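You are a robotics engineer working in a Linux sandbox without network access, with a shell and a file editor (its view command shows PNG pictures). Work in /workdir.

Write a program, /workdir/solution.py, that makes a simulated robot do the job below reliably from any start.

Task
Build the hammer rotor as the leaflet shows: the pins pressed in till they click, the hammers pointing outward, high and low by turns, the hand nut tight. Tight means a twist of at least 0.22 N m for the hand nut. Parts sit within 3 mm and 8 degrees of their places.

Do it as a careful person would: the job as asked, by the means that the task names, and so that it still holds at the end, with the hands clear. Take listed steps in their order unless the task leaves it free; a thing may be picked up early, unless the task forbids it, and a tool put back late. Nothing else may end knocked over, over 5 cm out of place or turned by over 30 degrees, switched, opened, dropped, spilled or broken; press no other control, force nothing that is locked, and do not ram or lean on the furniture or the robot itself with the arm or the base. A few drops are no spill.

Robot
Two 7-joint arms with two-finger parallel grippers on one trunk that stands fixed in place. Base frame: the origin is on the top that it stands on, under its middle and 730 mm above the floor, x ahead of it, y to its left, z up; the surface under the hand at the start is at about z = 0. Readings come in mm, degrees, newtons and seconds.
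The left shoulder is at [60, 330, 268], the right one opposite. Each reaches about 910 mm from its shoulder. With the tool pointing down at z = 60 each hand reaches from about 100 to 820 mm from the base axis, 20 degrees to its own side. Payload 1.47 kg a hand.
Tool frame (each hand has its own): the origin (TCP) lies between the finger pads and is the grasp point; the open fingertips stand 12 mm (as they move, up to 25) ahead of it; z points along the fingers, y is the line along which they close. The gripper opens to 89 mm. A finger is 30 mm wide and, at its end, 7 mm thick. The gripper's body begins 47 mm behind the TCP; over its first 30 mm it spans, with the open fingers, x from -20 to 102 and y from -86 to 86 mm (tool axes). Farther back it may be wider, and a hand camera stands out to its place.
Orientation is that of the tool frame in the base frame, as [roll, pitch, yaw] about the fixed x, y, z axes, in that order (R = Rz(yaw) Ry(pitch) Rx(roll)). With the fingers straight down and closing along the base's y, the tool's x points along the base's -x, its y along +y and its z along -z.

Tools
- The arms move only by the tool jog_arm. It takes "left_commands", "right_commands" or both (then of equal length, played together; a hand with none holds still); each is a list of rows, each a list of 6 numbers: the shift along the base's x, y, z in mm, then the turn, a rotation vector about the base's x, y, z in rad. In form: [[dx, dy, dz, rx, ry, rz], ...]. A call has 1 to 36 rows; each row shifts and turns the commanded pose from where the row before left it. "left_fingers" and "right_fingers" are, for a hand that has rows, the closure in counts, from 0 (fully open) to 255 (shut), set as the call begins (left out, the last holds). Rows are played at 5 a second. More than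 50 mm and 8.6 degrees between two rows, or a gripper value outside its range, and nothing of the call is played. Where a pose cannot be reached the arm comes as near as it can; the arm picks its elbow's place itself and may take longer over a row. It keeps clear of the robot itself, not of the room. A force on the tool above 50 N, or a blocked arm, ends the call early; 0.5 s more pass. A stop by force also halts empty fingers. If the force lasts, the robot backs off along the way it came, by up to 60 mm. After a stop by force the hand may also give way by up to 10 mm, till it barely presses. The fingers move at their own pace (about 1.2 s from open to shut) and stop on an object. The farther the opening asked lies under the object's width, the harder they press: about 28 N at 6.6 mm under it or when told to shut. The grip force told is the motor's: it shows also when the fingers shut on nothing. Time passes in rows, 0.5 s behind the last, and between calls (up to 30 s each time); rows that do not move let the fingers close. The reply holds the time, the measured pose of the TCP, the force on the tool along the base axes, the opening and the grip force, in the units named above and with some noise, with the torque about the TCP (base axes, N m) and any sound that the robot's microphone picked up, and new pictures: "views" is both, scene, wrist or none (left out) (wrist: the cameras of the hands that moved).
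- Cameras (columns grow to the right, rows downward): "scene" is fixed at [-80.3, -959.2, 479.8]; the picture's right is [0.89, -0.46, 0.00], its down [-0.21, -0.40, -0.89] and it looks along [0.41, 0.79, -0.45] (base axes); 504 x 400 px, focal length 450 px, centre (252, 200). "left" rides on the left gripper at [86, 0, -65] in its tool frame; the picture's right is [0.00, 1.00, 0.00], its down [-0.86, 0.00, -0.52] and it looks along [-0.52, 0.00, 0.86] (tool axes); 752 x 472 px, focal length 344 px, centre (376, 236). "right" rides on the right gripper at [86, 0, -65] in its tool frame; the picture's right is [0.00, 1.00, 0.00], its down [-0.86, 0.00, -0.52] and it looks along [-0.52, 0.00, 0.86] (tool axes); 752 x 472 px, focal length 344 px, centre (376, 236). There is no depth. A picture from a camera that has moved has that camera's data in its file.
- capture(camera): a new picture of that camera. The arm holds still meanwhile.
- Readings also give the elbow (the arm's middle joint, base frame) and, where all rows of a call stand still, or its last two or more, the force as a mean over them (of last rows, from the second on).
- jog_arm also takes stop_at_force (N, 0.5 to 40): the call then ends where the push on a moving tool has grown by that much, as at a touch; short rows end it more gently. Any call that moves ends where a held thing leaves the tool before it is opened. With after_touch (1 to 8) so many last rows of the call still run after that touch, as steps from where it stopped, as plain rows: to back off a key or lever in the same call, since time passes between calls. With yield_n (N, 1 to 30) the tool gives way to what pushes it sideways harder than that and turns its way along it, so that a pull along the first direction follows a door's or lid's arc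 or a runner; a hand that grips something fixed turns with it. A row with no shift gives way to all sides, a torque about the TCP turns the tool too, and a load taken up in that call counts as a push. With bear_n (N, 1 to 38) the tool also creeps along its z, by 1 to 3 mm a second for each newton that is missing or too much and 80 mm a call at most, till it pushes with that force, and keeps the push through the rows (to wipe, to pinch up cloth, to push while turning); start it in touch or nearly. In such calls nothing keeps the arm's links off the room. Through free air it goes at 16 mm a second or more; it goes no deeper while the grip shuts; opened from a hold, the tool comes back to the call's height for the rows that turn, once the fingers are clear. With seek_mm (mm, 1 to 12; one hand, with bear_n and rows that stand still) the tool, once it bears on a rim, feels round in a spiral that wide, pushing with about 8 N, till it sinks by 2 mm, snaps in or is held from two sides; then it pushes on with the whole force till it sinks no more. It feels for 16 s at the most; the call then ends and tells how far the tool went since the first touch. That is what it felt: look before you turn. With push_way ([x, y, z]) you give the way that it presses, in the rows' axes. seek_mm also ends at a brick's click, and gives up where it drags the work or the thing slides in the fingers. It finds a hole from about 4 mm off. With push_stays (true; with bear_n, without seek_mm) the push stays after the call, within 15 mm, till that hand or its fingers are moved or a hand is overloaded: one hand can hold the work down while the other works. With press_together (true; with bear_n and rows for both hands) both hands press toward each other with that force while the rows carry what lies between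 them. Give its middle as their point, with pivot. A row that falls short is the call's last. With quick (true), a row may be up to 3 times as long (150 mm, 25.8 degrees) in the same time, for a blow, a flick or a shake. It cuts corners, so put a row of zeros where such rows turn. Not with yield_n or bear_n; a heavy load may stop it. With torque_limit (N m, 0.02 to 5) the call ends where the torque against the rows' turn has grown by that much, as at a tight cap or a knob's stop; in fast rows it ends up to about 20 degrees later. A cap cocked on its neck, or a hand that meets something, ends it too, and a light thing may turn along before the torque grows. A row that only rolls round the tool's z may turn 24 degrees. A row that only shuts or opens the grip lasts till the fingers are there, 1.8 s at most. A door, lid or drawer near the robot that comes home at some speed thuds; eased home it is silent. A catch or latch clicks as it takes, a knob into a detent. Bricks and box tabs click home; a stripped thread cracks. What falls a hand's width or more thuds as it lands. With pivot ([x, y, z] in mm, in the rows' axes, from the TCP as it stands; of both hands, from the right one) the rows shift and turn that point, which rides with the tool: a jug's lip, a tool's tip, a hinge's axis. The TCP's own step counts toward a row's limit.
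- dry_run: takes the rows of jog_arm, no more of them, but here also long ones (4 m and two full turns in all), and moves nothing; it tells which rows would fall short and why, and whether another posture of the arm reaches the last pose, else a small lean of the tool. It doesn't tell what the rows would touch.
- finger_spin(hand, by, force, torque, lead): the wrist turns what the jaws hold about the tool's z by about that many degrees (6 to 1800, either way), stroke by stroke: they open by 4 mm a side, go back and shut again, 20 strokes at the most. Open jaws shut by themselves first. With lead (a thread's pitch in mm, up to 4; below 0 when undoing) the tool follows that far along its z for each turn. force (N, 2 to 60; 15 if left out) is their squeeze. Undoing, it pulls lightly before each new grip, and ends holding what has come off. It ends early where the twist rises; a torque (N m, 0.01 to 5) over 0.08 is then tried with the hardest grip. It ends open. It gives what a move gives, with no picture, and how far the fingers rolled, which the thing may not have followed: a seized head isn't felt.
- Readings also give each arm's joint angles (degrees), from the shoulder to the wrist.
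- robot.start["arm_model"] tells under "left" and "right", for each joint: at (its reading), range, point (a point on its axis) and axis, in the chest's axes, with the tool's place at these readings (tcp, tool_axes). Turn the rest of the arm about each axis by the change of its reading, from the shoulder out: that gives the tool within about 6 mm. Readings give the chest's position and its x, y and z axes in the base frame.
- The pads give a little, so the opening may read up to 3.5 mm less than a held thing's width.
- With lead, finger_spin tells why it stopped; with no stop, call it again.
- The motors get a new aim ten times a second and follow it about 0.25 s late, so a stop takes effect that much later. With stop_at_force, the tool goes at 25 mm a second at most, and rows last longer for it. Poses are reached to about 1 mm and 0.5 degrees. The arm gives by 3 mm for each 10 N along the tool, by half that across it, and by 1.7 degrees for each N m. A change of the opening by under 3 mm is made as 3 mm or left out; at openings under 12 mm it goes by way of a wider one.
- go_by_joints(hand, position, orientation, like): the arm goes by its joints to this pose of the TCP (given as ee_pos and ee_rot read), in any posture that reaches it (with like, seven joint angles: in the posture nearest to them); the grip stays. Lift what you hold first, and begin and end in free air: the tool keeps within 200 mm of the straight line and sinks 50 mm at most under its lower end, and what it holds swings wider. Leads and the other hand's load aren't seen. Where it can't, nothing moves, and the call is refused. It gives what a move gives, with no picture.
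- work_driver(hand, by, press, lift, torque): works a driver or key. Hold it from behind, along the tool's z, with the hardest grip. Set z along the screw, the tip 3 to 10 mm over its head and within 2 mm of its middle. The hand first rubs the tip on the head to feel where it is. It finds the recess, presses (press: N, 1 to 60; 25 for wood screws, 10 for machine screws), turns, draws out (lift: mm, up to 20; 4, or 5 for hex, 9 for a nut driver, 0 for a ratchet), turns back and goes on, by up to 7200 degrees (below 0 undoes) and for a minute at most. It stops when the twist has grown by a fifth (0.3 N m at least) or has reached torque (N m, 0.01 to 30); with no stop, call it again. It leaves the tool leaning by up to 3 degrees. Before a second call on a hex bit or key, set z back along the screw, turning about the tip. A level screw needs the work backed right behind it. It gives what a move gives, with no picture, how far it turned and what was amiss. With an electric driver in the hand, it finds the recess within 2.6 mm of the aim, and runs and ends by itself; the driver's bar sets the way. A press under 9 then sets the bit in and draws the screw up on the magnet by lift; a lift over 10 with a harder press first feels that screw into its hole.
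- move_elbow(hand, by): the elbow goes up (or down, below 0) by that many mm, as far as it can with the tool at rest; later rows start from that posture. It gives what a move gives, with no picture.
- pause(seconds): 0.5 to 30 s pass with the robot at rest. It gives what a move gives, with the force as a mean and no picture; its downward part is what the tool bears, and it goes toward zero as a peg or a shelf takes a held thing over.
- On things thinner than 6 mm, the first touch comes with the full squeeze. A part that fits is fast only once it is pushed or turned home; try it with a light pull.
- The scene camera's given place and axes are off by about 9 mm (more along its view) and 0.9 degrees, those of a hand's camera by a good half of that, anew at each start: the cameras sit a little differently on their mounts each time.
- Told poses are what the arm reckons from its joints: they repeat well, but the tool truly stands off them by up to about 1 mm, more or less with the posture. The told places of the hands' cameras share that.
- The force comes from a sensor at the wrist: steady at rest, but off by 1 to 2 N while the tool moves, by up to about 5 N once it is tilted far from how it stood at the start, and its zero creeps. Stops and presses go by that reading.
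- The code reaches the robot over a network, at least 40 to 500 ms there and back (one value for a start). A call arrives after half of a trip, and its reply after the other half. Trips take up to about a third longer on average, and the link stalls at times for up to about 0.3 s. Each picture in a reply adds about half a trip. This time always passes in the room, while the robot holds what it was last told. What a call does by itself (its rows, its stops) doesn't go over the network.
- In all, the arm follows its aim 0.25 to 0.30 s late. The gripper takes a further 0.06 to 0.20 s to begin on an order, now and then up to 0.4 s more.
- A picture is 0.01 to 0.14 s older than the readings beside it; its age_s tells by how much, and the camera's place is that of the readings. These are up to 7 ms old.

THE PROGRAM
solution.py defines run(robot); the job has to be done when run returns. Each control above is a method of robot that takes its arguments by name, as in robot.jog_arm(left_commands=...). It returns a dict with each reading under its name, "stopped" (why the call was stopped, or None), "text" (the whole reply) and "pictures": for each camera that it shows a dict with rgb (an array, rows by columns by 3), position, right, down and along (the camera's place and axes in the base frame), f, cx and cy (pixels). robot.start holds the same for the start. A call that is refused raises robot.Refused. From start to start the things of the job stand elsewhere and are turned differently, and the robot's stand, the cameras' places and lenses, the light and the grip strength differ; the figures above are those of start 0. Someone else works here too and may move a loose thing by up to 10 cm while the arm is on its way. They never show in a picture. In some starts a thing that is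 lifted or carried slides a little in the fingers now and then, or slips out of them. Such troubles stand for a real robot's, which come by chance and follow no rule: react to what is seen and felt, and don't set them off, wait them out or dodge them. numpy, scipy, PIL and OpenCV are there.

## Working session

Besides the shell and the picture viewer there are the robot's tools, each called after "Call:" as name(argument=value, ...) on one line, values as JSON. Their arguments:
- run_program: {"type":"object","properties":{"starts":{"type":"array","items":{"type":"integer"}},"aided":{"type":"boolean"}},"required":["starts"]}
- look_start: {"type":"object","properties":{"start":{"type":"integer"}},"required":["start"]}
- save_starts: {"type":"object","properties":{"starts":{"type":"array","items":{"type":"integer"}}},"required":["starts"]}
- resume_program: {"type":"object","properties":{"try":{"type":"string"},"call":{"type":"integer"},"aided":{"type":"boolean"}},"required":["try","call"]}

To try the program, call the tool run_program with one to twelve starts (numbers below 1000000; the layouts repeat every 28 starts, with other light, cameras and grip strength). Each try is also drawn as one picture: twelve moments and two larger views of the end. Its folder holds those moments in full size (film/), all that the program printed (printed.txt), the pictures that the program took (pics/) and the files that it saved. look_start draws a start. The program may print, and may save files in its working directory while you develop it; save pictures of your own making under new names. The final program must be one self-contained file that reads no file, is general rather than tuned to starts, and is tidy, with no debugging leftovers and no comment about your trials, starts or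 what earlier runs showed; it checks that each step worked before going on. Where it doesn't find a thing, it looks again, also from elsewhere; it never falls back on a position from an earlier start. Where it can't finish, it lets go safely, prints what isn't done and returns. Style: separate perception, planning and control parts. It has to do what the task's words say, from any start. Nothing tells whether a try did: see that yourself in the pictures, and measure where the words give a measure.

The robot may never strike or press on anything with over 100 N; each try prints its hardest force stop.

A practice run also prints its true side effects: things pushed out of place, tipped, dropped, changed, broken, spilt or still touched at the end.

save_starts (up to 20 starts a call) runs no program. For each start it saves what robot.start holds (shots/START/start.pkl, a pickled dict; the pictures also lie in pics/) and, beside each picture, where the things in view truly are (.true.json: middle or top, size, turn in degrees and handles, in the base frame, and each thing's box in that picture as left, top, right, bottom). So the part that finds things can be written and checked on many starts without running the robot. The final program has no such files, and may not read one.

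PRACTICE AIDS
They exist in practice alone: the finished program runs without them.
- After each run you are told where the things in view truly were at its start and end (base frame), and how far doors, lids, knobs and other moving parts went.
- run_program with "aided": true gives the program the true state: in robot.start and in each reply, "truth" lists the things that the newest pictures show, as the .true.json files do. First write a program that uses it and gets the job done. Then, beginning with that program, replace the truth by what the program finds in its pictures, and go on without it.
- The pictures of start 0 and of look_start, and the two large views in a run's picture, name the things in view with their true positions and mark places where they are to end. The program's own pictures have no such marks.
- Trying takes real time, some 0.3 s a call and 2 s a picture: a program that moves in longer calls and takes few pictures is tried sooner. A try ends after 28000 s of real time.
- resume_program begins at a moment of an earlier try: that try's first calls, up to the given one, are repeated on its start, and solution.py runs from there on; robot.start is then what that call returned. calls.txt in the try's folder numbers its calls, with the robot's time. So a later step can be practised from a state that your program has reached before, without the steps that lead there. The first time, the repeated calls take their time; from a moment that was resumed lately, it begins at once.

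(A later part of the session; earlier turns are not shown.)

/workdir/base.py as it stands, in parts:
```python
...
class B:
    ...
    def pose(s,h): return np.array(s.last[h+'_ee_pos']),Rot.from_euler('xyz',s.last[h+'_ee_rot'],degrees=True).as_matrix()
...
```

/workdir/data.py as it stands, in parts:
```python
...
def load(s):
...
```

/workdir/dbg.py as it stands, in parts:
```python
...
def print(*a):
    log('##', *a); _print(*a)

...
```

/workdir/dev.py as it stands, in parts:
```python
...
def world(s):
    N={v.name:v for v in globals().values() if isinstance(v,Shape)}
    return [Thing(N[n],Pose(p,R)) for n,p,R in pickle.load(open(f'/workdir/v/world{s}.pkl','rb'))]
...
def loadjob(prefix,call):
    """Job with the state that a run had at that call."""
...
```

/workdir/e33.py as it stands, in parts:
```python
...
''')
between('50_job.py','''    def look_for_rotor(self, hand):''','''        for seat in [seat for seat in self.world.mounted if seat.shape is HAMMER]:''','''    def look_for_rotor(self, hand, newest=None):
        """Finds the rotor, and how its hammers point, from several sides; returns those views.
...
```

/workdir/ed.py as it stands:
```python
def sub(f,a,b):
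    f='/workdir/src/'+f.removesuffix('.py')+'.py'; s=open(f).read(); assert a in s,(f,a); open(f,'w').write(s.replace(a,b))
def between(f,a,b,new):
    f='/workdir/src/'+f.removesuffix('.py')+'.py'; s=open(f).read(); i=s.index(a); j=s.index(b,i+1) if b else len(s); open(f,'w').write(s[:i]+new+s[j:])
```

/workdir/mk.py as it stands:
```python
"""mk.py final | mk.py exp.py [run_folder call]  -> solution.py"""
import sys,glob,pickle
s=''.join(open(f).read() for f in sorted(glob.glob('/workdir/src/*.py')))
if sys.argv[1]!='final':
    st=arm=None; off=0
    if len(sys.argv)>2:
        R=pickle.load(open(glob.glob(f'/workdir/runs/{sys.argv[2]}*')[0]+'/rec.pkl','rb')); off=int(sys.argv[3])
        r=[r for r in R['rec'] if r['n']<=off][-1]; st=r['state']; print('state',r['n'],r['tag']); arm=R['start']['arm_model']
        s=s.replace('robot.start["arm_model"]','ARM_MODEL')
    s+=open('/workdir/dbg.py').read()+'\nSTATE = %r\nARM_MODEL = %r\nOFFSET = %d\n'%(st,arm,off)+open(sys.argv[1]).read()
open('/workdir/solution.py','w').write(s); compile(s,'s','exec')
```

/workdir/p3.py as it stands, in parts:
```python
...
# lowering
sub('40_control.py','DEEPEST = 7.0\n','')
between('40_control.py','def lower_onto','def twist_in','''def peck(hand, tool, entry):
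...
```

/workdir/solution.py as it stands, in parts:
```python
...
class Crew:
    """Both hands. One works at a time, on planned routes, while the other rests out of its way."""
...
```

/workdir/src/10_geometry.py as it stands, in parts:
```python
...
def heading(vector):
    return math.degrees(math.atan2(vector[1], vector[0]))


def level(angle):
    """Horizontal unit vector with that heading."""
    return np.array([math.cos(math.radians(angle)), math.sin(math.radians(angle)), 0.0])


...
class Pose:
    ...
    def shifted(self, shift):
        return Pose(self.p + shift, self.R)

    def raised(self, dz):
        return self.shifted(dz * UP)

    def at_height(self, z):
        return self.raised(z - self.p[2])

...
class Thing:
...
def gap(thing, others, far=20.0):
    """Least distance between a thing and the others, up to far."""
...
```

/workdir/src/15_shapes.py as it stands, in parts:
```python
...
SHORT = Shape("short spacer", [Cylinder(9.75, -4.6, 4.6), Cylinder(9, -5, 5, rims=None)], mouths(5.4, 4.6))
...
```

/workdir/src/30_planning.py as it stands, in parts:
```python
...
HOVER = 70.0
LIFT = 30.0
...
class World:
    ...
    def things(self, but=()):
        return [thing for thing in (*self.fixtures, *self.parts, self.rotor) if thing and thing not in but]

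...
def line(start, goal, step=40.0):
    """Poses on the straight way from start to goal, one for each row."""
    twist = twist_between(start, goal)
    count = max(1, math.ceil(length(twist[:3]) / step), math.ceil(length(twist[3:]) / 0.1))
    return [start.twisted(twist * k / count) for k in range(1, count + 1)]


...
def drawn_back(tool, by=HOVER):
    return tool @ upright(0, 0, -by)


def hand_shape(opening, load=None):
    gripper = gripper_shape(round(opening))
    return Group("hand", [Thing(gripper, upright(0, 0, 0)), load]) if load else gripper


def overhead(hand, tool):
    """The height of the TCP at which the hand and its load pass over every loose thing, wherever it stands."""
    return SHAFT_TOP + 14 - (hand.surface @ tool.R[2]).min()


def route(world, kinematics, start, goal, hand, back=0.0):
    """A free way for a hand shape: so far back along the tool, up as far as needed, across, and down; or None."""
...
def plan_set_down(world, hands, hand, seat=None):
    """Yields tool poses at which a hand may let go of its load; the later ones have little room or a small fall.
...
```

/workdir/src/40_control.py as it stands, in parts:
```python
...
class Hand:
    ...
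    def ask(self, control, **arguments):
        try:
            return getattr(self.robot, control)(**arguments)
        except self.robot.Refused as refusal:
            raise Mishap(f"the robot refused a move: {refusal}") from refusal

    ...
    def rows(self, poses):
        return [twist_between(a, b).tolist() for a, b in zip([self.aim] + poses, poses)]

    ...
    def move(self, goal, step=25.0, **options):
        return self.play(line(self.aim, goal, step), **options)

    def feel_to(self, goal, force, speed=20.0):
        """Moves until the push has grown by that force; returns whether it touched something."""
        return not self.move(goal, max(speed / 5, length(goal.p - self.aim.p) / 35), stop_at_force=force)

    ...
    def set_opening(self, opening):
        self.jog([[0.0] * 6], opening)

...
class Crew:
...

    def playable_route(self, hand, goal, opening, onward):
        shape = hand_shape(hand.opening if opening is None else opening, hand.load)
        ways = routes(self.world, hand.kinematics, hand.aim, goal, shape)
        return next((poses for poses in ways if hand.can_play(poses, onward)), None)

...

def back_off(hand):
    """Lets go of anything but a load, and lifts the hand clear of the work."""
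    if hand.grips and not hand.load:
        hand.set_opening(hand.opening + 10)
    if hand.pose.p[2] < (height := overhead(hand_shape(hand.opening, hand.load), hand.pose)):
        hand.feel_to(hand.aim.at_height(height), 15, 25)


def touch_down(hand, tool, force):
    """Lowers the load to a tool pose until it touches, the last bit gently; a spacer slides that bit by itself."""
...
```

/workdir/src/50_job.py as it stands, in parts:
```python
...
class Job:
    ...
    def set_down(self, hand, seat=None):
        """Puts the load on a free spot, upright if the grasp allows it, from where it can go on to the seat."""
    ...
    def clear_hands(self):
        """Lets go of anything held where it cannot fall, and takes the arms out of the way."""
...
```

Call:
resume_program(try="055_start369", call=293, aided=true)

```text
start 369: the program ran to its end; ended at 646 s after 29 calls; force stops 0; side effects: rotor short2 is still touched; picture: runs/056_start369/film.png
truly, at the start (base frame, mm): rotor hub middle [336.0, -295.0, 53.0], turned -178.0 degrees; short spacer middle [269.0, 179.0, 9.0], turned 23.0 degrees; mill hammer middle [225.0, -495.0, 19.0], turned 10.0 degrees; long spacer middle [504.0, -11.0, 23.0], turned -73.0 degrees; long spacer middle [416.0, 154.0, 23.0], turned -137.0 degrees; mill hammer middle [235.0, -550.0, 19.0], turned 7.0 degrees; short spacer middle [210.0, 87.0, 10.0], turned 113.0 degrees; short spacer middle [178.0, -64.0, 5.0], turned -57.0 degrees; mill hammer middle [245.0, -605.0, 19.0], turned 8.0 degrees; long spacer middle [504.0, 73.0, 23.0], turned -134.0 degrees; long spacer middle [339.0, -95.0, 10.0], turned -5.0 degrees; mill hammer middle [254.0, -661.0, 19.0], turned 12.0 degrees; short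 spacer middle [225.0, 154.0, 13.0], turned 64.0 degrees; rotor disc middle [344.0, -452.0, 20.0], turned -109.0 degrees; rotor washer middle [360.0, -628.0, 17.0], turned -80.0 degrees; hammer pin middle [450.0, 134.0, 43.0], turned -90.0 degrees
truly, at the end (base frame, mm): rotor hub middle [336.0, -295.0, 53.0], turned -178.0 degrees; mill hammer middle [225.0, -495.0, 19.0], turned 10.0 degrees; long spacer middle [504.0, -11.0, 23.0], turned -73.0 degrees; long spacer middle [416.0, 154.0, 23.0], turned -137.0 degrees; mill hammer middle [235.0, -550.0, 19.0], turned 7.0 degrees; short spacer middle [210.0, 87.0, 10.0], turned 113.0 degrees; short spacer middle [166.0, 302.0, 13.0], turned -116.0 degrees; mill hammer middle [245.0, -605.0, 19.0], turned 8.0 degrees; long spacer middle [504.0, 73.0, 23.0], turned -134.0 degrees; long spacer middle [339.0, -95.0, 10.0], turned -5.0 degrees; mill hammer middle [254.0, -661.0, 19.0], turned 12.0 degrees; short spacer middle [299.0, 30.0, 13.0], turned 51.0 degrees; rotor disc middle [344.0, -452.0, 20.0], turned -109.0 degrees; rotor washer middle [360.0, -628.0, 17.0], turned -80.0 degrees; hammer pin middle [450.0, 134.0, 43.0], turned -90.0 degrees; hammer pin middle [450.0, 78.0, 43.0], turned -90.0 degrees
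start [164.8 303.3  39.5] [-14.  -75.  402.9] [-64.5 -56.7 125.7  90.6  73.8  61.9  80.8] drift 53.291361739118315 [ 112.8  -105.57  456.19] ['up NO', 'back ok', '+x ok', '-y ok', '+x+z ok']
orce: [0.4, 0.0, -0.9]
right_torque: [0.0, 0.08, 0.0]
right_grip_width: 19.1
right_finger_force: 27.8
right_joint angles: [-73.7, -48.5, 141.1, 91.7, 61.1, 52.4, 84.4]
right_elbow: [22.1, -84.1, 431.2]
chest position: [0.1, -0.2, 268.1]
chest axes: [[1.0, 0.0, 0.0], [0.0, 1.0, 0.0], [0.0, 0.0, 1.0]]
elbow 30 [165.1 302.6  39.8] [ 22.1 -84.1 431.2] [-73.7 -48.5 141.1  91.7  61.1  52.4  84.4] drift 25.535644216960918 [ 112.85 -106.04  456.74] ['up NO', 'back ok', '+x ok', '-y ok', '+x+z ok']
width: 19.1
right_finger_force: 28.5
right_joint angles: [-78.5, -46.0, 148.0, 92.3, 55.5, 48.9, 86.6]
right_elbow: [39.2, -88.1, 440.0]
right hand out of reach, approached as far as the arm can: row 1
chest position: [0.1, -0.2, 268.1]
chest axes: [[1.0, 0.0, 0.0], [0.0, 1.0, 0.0], [0.0, 0.0, 1.0]]
elbow 60 [165.5 302.3  39.3] [ 39.2 -88.1 440. ] [-78.5 -46.  148.   92.3  55.5  48.9  86.6] drift 16.652941795398363 [ 112.92 -105.99  456.65] ['up NO', 'back ok', '+x ok', '-y ok', '+x+z ok']
idth: 19.1
right_finger_force: 27.6
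right_joint angles: [-65.1, -56.0, 126.9, 90.7, 72.9, 61.0, 80.8]
right_elbow: [-11.9, -76.1, 406.1]
right hand out of reach, approached as far as the arm can: row 1
chest position: [0.1, -0.2, 268.1]
chest axes: [[1.0, 0.0, 0.0], [0.0, 1.0, 0.0], [0.0, 0.0, 1.0]]
elbow -60 [165.7 302.9  39.1] [-11.9 -76.1 406.1] [-65.1 -56.  126.9  90.7  72.9  61.   80.8] drift 50.20912974904252 [ 113.01 -105.72  456.31] ['up NO', 'back ok', '+x ok', '-y ok', '+x+z ok']
idth: 19.1
right_finger_force: 27.9
right_joint angles: [-65.1, -56.0, 127.0, 90.6, 72.8, 61.0, 81.0]
right_elbow: [-11.0, -76.1, 405.9]
right hand out of reach, approached as far as the arm can: row 1
chest position: [0.1, -0.2, 268.1]
chest axes: [[1.0, 0.0, 0.0], [0.0, 1.0, 0.0], [0.0, 0.0, 1.0]]
elbow -60 [165.2 303.4  39.5] [-11.  -76.1 405.9] [-65.1 -56.  127.   90.6  72.8  61.   81. ] drift 50.15941779206469 [ 112.97 -105.5   456.06] ['up NO', 'back ok', '+x ok', '-y ok', '+x+z ok']
```

```bash
cd /workdir; cat > t76.py <<'E'
from dev import *
job=loadjob('055_start369',367)
R=job.hands[0]; w=job.world
print(R.load, R.load.pose.p)
R.aim=R.pose=Pose(np.array([164.8,303.3,39.4]),Rotation.from_euler('xyz',[179.8,19.8,-45.2],degrees=True).as_matrix())
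R.opening=19.1
sh=hand_shape(19.1,R.load)
for d in range(0,71,10): print(d, round(gap(Thing(sh,drawn_back(R.aim,d)),w.things(),15),1), round(gap(Thing(sh,R.aim.raised(d)),w.things(),15),1), round(gap(Thing(sh,drawn_back(R.aim).raised(d)),w.things(),15),1))
for tool in itertools.islice(plan_set_down(w,job.hands,R,None),2):
    for back in (0,HOVER):
        r=route(w,R.kinematics,R.aim,tool.raised(LIFT),sh,back)
        print(back,tool.p, r and [p.p.round() for p in r[:5]])
E
python3 t76.py; grep -n "self.body" -B3 -A8 src/30_planning.py; grep -n "def gripper_shape" -B2 -A22 src/*.py; grep -n "FOOT\|TRUNK" src/*.py
```

```text
Thing(shape=<dev.Shape object at 0x7fc002d716a0>, pose=Pose(p=array([12.64, -0.  , 23.51]), R=array([[ 0.71, -0.62, -0.34],
       [-0.66, -0.75, -0.  ],
       [-0.26,  0.23, -0.94]]))) [12.64 -0.   23.51]
0 15 15 15
10 15 15 15
20 15 15 15
30 15 14.6 15
40 15 11.3 15
50 15 11.2 15
60 15 11.2 15
70 15 11.0 15
0 [338.31 106.5   39.41] None
70.0 [338.31 106.5   39.41] [array([173., 295.,  72.]), array([182., 287., 105.]), array([182., 287., 129.]), array([182., 287., 152.]), array([194., 273., 152.])]
0 [337.52 107.11  39.41] None
70.0 [337.52 107.11  39.41] [array([173., 295.,  72.]), array([182., 287., 105.]), array([182., 287., 129.]), array([182., 287., 152.]), array([195., 272., 152.])]
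51-    """What is known to stand on the table."""
52-
53-    def __init__(self, shoulders):
54:        self.body = [Thing(TRUNK, upright(0, 0, 0))] + [Thing(ARM_FOOT, upright(x, y, 0)) for x, y, _ in shoulders]
55-        self.keep_out = [Thing(KEEP_OUT, upright(x, y, 0)) for x, y, _ in shoulders]
56:        self.fixtures = list(self.body)
57-        self.parts = []
58-        self.mounted = {}
59-        self.rotor = None
60-        self.table = None
61-        self.doubts = []
62-        self.failed_poses = []
63-
64-    def things(self, but=()):
src/15_shapes.py-75-
src/15_shapes.py-76-@cache
src/15_shapes.py:77:def gripper_shape(opening):
src/15_shapes.py-78-    """Fingers, knuckles, body, camera and its bracket, in the tool frame."""
src/15_shapes.py-79-    knuckle, root, inner = 54 + 0.4 * opening, fingertip(opening) - 40, opening / 2
src/15_shapes.py-80-    spans = ((inner, inner + 22, root - 14, root), (min(inner, 10), knuckle, -90, root - 14))
src/15_shapes.py-81-    links = [Block((-16, min(side * near, side * far), back), (16, max(side * near, side * far), front))
src/15_shapes.py-82-             for near, far, back, front in spans for side in (1, -1)]
src/15_shapes.py-83-    return Shape("gripper", finger_shape(opening).solids + links + [
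src/15_shapes.py-84-        Block((-29, -56, -80), (29, 56, -47)), Block((-39, -56, -200), (39, 56, -80)),
src/15_shapes.py-85-        Block((68, -17, -95), (110, 17, -52)), Block((29, -7, -130), (85, 7, -80))])
src/15_shapes.py-86-
src/15_shapes.py-87-
src/15_shapes.py:48:ARM_FOOT = Shape("arm foot", [Cylinder(65, 0, 16), Cylinder(50, 16, 170), Cylinder(72, 170, 330)])
src/15_shapes.py:49:TRUNK = Shape("trunk", [Cylinder(58, 0, 130), Cylinder(35, 130, 600, x=-20)])
src/30_planning.py:5:PIN_FOOT = 6.0
src/30_planning.py:39:        steps[0].append(on_pin(k, PIN, PIN_FOOT, "pin"))
src/30_planning.py:54:        self.body = [Thing(TRUNK, upright(0, 0, 0))] + [Thing(ARM_FOOT, upright(x, y, 0)) for x, y, _ in shoulders]
src/30_planning.py:368:    tip = {PIN: FLANGE_TOP, DISC: SHAFT_TOP, WASHER: SHAFT_TOP, NUT: SHAFT_TOP}.get(seat.shape, PIN_FOOT + 2 * PIN.top)
```

```bash
cd /workdir; cat > p14.py <<'E'
def main(job):
    R, L = job.hands
    for name, g in (('up', R.aim.raised(70)), ('back', drawn_back(R.aim, 70)), ('+x', R.aim.shifted([70, 0, 5])), ('+x+z', R.aim.shifted([50, 0, 50]))):
        for step in (36, 18, 10, 7, 4):
            t = R.ask("dry_run", right_commands=R.rows(line(R.aim, g, step)))["text"]
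            print(name, step, t[:200].replace('\n', ' '))
    R.move(drawn_back(R.aim), 8)
    print(R.pose.p)
E
python3 mk.py p14.py 055_start369 293
```

```text
state 290 view
```

Call:
resume_program(try="055_start369", call=293, aided=true)

```text
start 369: the program ran to its end; ended at 642 s after 21 calls; force stops 0; side effects: rotor short2 is still touched; picture: runs/057_start369/film.png
truly, at the start (base frame, mm): rotor hub middle [336.0, -295.0, 53.0], turned -178.0 degrees; short spacer middle [269.0, 179.0, 9.0], turned 23.0 degrees; mill hammer middle [225.0, -495.0, 19.0], turned 10.0 degrees; long spacer middle [504.0, -11.0, 23.0], turned -73.0 degrees; long spacer middle [416.0, 154.0, 23.0], turned -137.0 degrees; mill hammer middle [235.0, -550.0, 19.0], turned 7.0 degrees; short spacer middle [210.0, 87.0, 10.0], turned 113.0 degrees; short spacer middle [178.0, -64.0, 5.0], turned -57.0 degrees; mill hammer middle [245.0, -605.0, 19.0], turned 8.0 degrees; long spacer middle [504.0, 73.0, 23.0], turned -134.0 degrees; long spacer middle [339.0, -95.0, 10.0], turned -5.0 degrees; mill hammer middle [254.0, -661.0, 19.0], turned 12.0 degrees; short spacer middle [225.0, 154.0, 13.0], turned 64.0 degrees; rotor disc middle [344.0, -452.0, 20.0], turned -109.0 degrees; rotor washer middle [360.0, -628.0, 17.0], turned -80.0 degrees; hammer pin middle [450.0, 134.0, 43.0], turned -90.0 degrees
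truly, at the end (base frame, mm): rotor hub middle [336.0, -295.0, 53.0], turned -178.0 degrees; short spacer middle [269.0, 179.0, 9.0], turned 23.0 degrees; mill hammer middle [225.0, -495.0, 19.0], turned 10.0 degrees; long spacer middle [504.0, -11.0, 23.0], turned -73.0 degrees; long spacer middle [416.0, 154.0, 23.0], turned -137.0 degrees; mill hammer middle [235.0, -550.0, 19.0], turned 7.0 degrees; short spacer middle [210.0, 87.0, 10.0], turned 113.0 degrees; short spacer middle [184.0, 284.0, 79.0], turned -116.0 degrees; mill hammer middle [245.0, -605.0, 19.0], turned 8.0 degrees; long spacer middle [504.0, 73.0, 23.0], turned -134.0 degrees; long spacer middle [339.0, -95.0, 10.0], turned -5.0 degrees; mill hammer middle [254.0, -661.0, 19.0], turned 12.0 degrees; short spacer middle [299.0, 30.0, 13.0], turned 51.0 degrees; rotor disc middle [344.0, -452.0, 20.0], turned -109.0 degrees; rotor washer middle [360.0, -628.0, 17.0], turned -80.0 degrees; hammer pin middle [450.0, 134.0, 43.0], turned -90.0 degrees
up 36 right hand would fall short: row 1, 2 (row 1: the arm would meet the robot's body; short by 35.0 mm and 0.0 degrees; no clear posture reaches the last pose from here; it does with the tool turned by [
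up 18 right hand would fall short: row 1, 2, 3, 4 (row 1: the arm would meet the robot's body; short by 17.0 mm and 0.0 degrees; no clear posture reaches the last pose from here; it does with the tool turne
up 10 right hand would fall short: row 1, 2, 3, 4, 5, 6, 7 (row 1: the arm would meet the robot's body; short by 10.0 mm and 0.0 degrees; no clear posture reaches the last pose from here; it does with the t
up 7 right hand would fall short: row 1, 2, 3, 4, 5, 6, 7, 8, 9, 10 (row 1: the arm would meet the robot's body; short by 7.0 mm and 0.0 degrees; no clear posture reaches the last pose from here; it does w
up 4 right hand would fall short: row 1, 2, 3, 4, 5, 6, 7, 8, 9, 10, 11, 12, 13, 14, 15, 16, 17, 18 (row 1: the arm would meet the robot's body; short by 3.0 mm and 0.0 degrees; another posture of the arm 
back 36 right hand would fall short: row 1 (row 1: the arm would meet the robot's body; short by 28.0 mm and 0.0 degrees; another posture of the arm reaches the last pose)
back 18 right hand would fall short: row 1 (row 1: the arm would meet the robot's body; short by 10.0 mm and 0.0 degrees; another posture of the arm reaches the last pose)
back 10 every row is in reach
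back 7 every row is in reach
back 4 right hand would fall short: row 3, 4, 5, 6, 7, 8, 9, 10, 11, 12, 13, 14, 15, 16, 17, 18 (row 3: the arm would meet the robot's body; short by 4.0 mm and 0.0 degrees; another posture of the arm reache
+x 36 every row is in reach
+x 18 every row is in reach
+x 10 every row is in reach
+x 7 every row is in reach
+x 4 every row is in reach
+x+z 36 every row is in reach
+x+z 18 every row is in reach
+x+z 10 every row is in reach
+x+z 7 every row is in reach
+x+z 4 every row is in reach
[182.4 285.5 104.6]
```

```bash
cd /workdir; cat > e36.py <<'E'
from ed import sub
sub('40_control.py', '''def back_off(hand):
    """Lets go of anything but a load, and lifts the hand clear of the work."""
    if hand.grips and not hand.load:
        hand.set_opening(hand.opening + 10)
    if hand.pose.p[2] < (height := overhead(hand_shape(hand.opening, hand.load), hand.pose)):
        hand.feel_to(hand.aim.at_height(height), 15, 25)


''', '')
sub('40_control.py', '''    def playable_route(self''', '''    def back_off(self, hand):
        """Lets go of anything but a load, and lifts the hand clear; it steps aside where the robot bars the way."""
        if hand.grips and not hand.load:
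            hand.set_opening(hand.opening + 10)
        height = overhead(hand_shape(hand.opening, hand.load), hand.pose)
        away = level(heading(min((hand.pose.p - thing.pose.p for thing in self.world.body), key=length)))
        for _ in range(3):
            touched = hand.pose.p[2] < height and hand.feel_to(hand.aim.at_height(height), 15, 25)
            if touched or hand.pose.p[2] > height - 5:
                return
            hand.feel_to(hand.aim.shifted(12 * away), 6)

    def playable_route(self''')
sub('50_job.py', '''        back_off(hand)
        if hand.load:
            self.set_down(hand, seat if''', '''        self.crew.back_off(hand)
        if hand.load:
            self.set_down(hand, seat if''')
sub('50_job.py', '''                back_off(hand)
                if hand.load:
                    self.set_down(hand)''', '''                self.crew.back_off(hand)
                if hand.load:
                    self.set_down(hand)''')
E
PYTHONPATH=. python3 e36.py; grep -n back_off src/*; cat > p14.py <<'E'
def main(job):
    seat = next(s for s in job.seats if s.shape is SHORT)
    R = job.hands[0]
    job.crew.back_off(R); print(R.pose.p)
    job.set_down(R, seat); print('set down', R.pose.p)
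    job.clear_hands()
E
python3 mk.py p14.py 055_start369 367
```

```text
src/40_control.py:155:    def back_off(self, hand):
src/50_job.py:362:        self.crew.back_off(hand)
src/50_job.py:394:                self.crew.back_off(hand)
state 367 recover
```

Call:
resume_program(try="055_start369", call=293, aided=true)

```text
start 369: the program ran to its end; ended at 662 s after 11 calls; force stops 0; side effects: none; picture: runs/058_start369/film.png
truly, at the start (base frame, mm): rotor hub middle [336.0, -295.0, 53.0], turned -178.0 degrees; short spacer middle [269.0, 179.0, 9.0], turned 23.0 degrees; mill hammer middle [225.0, -495.0, 19.0], turned 10.0 degrees; long spacer middle [504.0, -11.0, 23.0], turned -73.0 degrees; long spacer middle [416.0, 154.0, 23.0], turned -137.0 degrees; mill hammer middle [235.0, -550.0, 19.0], turned 7.0 degrees; short spacer middle [210.0, 87.0, 10.0], turned 113.0 degrees; short spacer middle [178.0, -64.0, 5.0], turned -57.0 degrees; mill hammer middle [245.0, -605.0, 19.0], turned 8.0 degrees; long spacer middle [504.0, 73.0, 23.0], turned -134.0 degrees; long spacer middle [339.0, -95.0, 10.0], turned -5.0 degrees; mill hammer middle [254.0, -661.0, 19.0], turned 12.0 degrees; short spacer middle [225.0, 154.0, 13.0], turned 64.0 degrees; rotor disc middle [344.0, -452.0, 20.0], turned -109.0 degrees; rotor washer middle [360.0, -628.0, 17.0], turned -80.0 degrees; hammer pin middle [450.0, 134.0, 43.0], turned -90.0 degrees
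truly, at the end (base frame, mm): rotor hub middle [336.0, -295.0, 53.0], turned -178.0 degrees; short spacer middle [269.0, 179.0, 9.0], turned 23.0 degrees; mill hammer middle [225.0, -495.0, 19.0], turned 10.0 degrees; long spacer middle [504.0, -11.0, 23.0], turned -73.0 degrees; long spacer middle [416.0, 154.0, 23.0], turned -137.0 degrees; mill hammer middle [235.0, -550.0, 19.0], turned 7.0 degrees; short spacer middle [210.0, 87.0, 10.0], turned 113.0 degrees; short spacer middle [339.0, 110.0, 13.0], turned -10.0 degrees; mill hammer middle [245.0, -605.0, 19.0], turned 8.0 degrees; long spacer middle [504.0, 73.0, 23.0], turned -134.0 degrees; long spacer middle [339.0, -95.0, 10.0], turned -5.0 degrees; mill hammer middle [254.0, -661.0, 19.0], turned 12.0 degrees; short spacer middle [299.0, 30.0, 13.0], turned 51.0 degrees; rotor disc middle [344.0, -452.0, 20.0], turned -109.0 degrees; rotor washer middle [360.0, -628.0, 17.0], turned -80.0 degrees; hammer pin middle [450.0, 134.0, 43.0], turned -90.0 degrees
[176.7 300.2 152.2]
set down [344.6 117.6  77.1]
```

```bash
cd /workdir; cp -r src src_bak14; python3 mk.py final; python3 lint.py; cp solution.py solution_059.txt; wc solution.py
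```

```text
undefined set()
unused []
long [] blank3 0 lines 2687
  2687  16296 134434 solution.py
```

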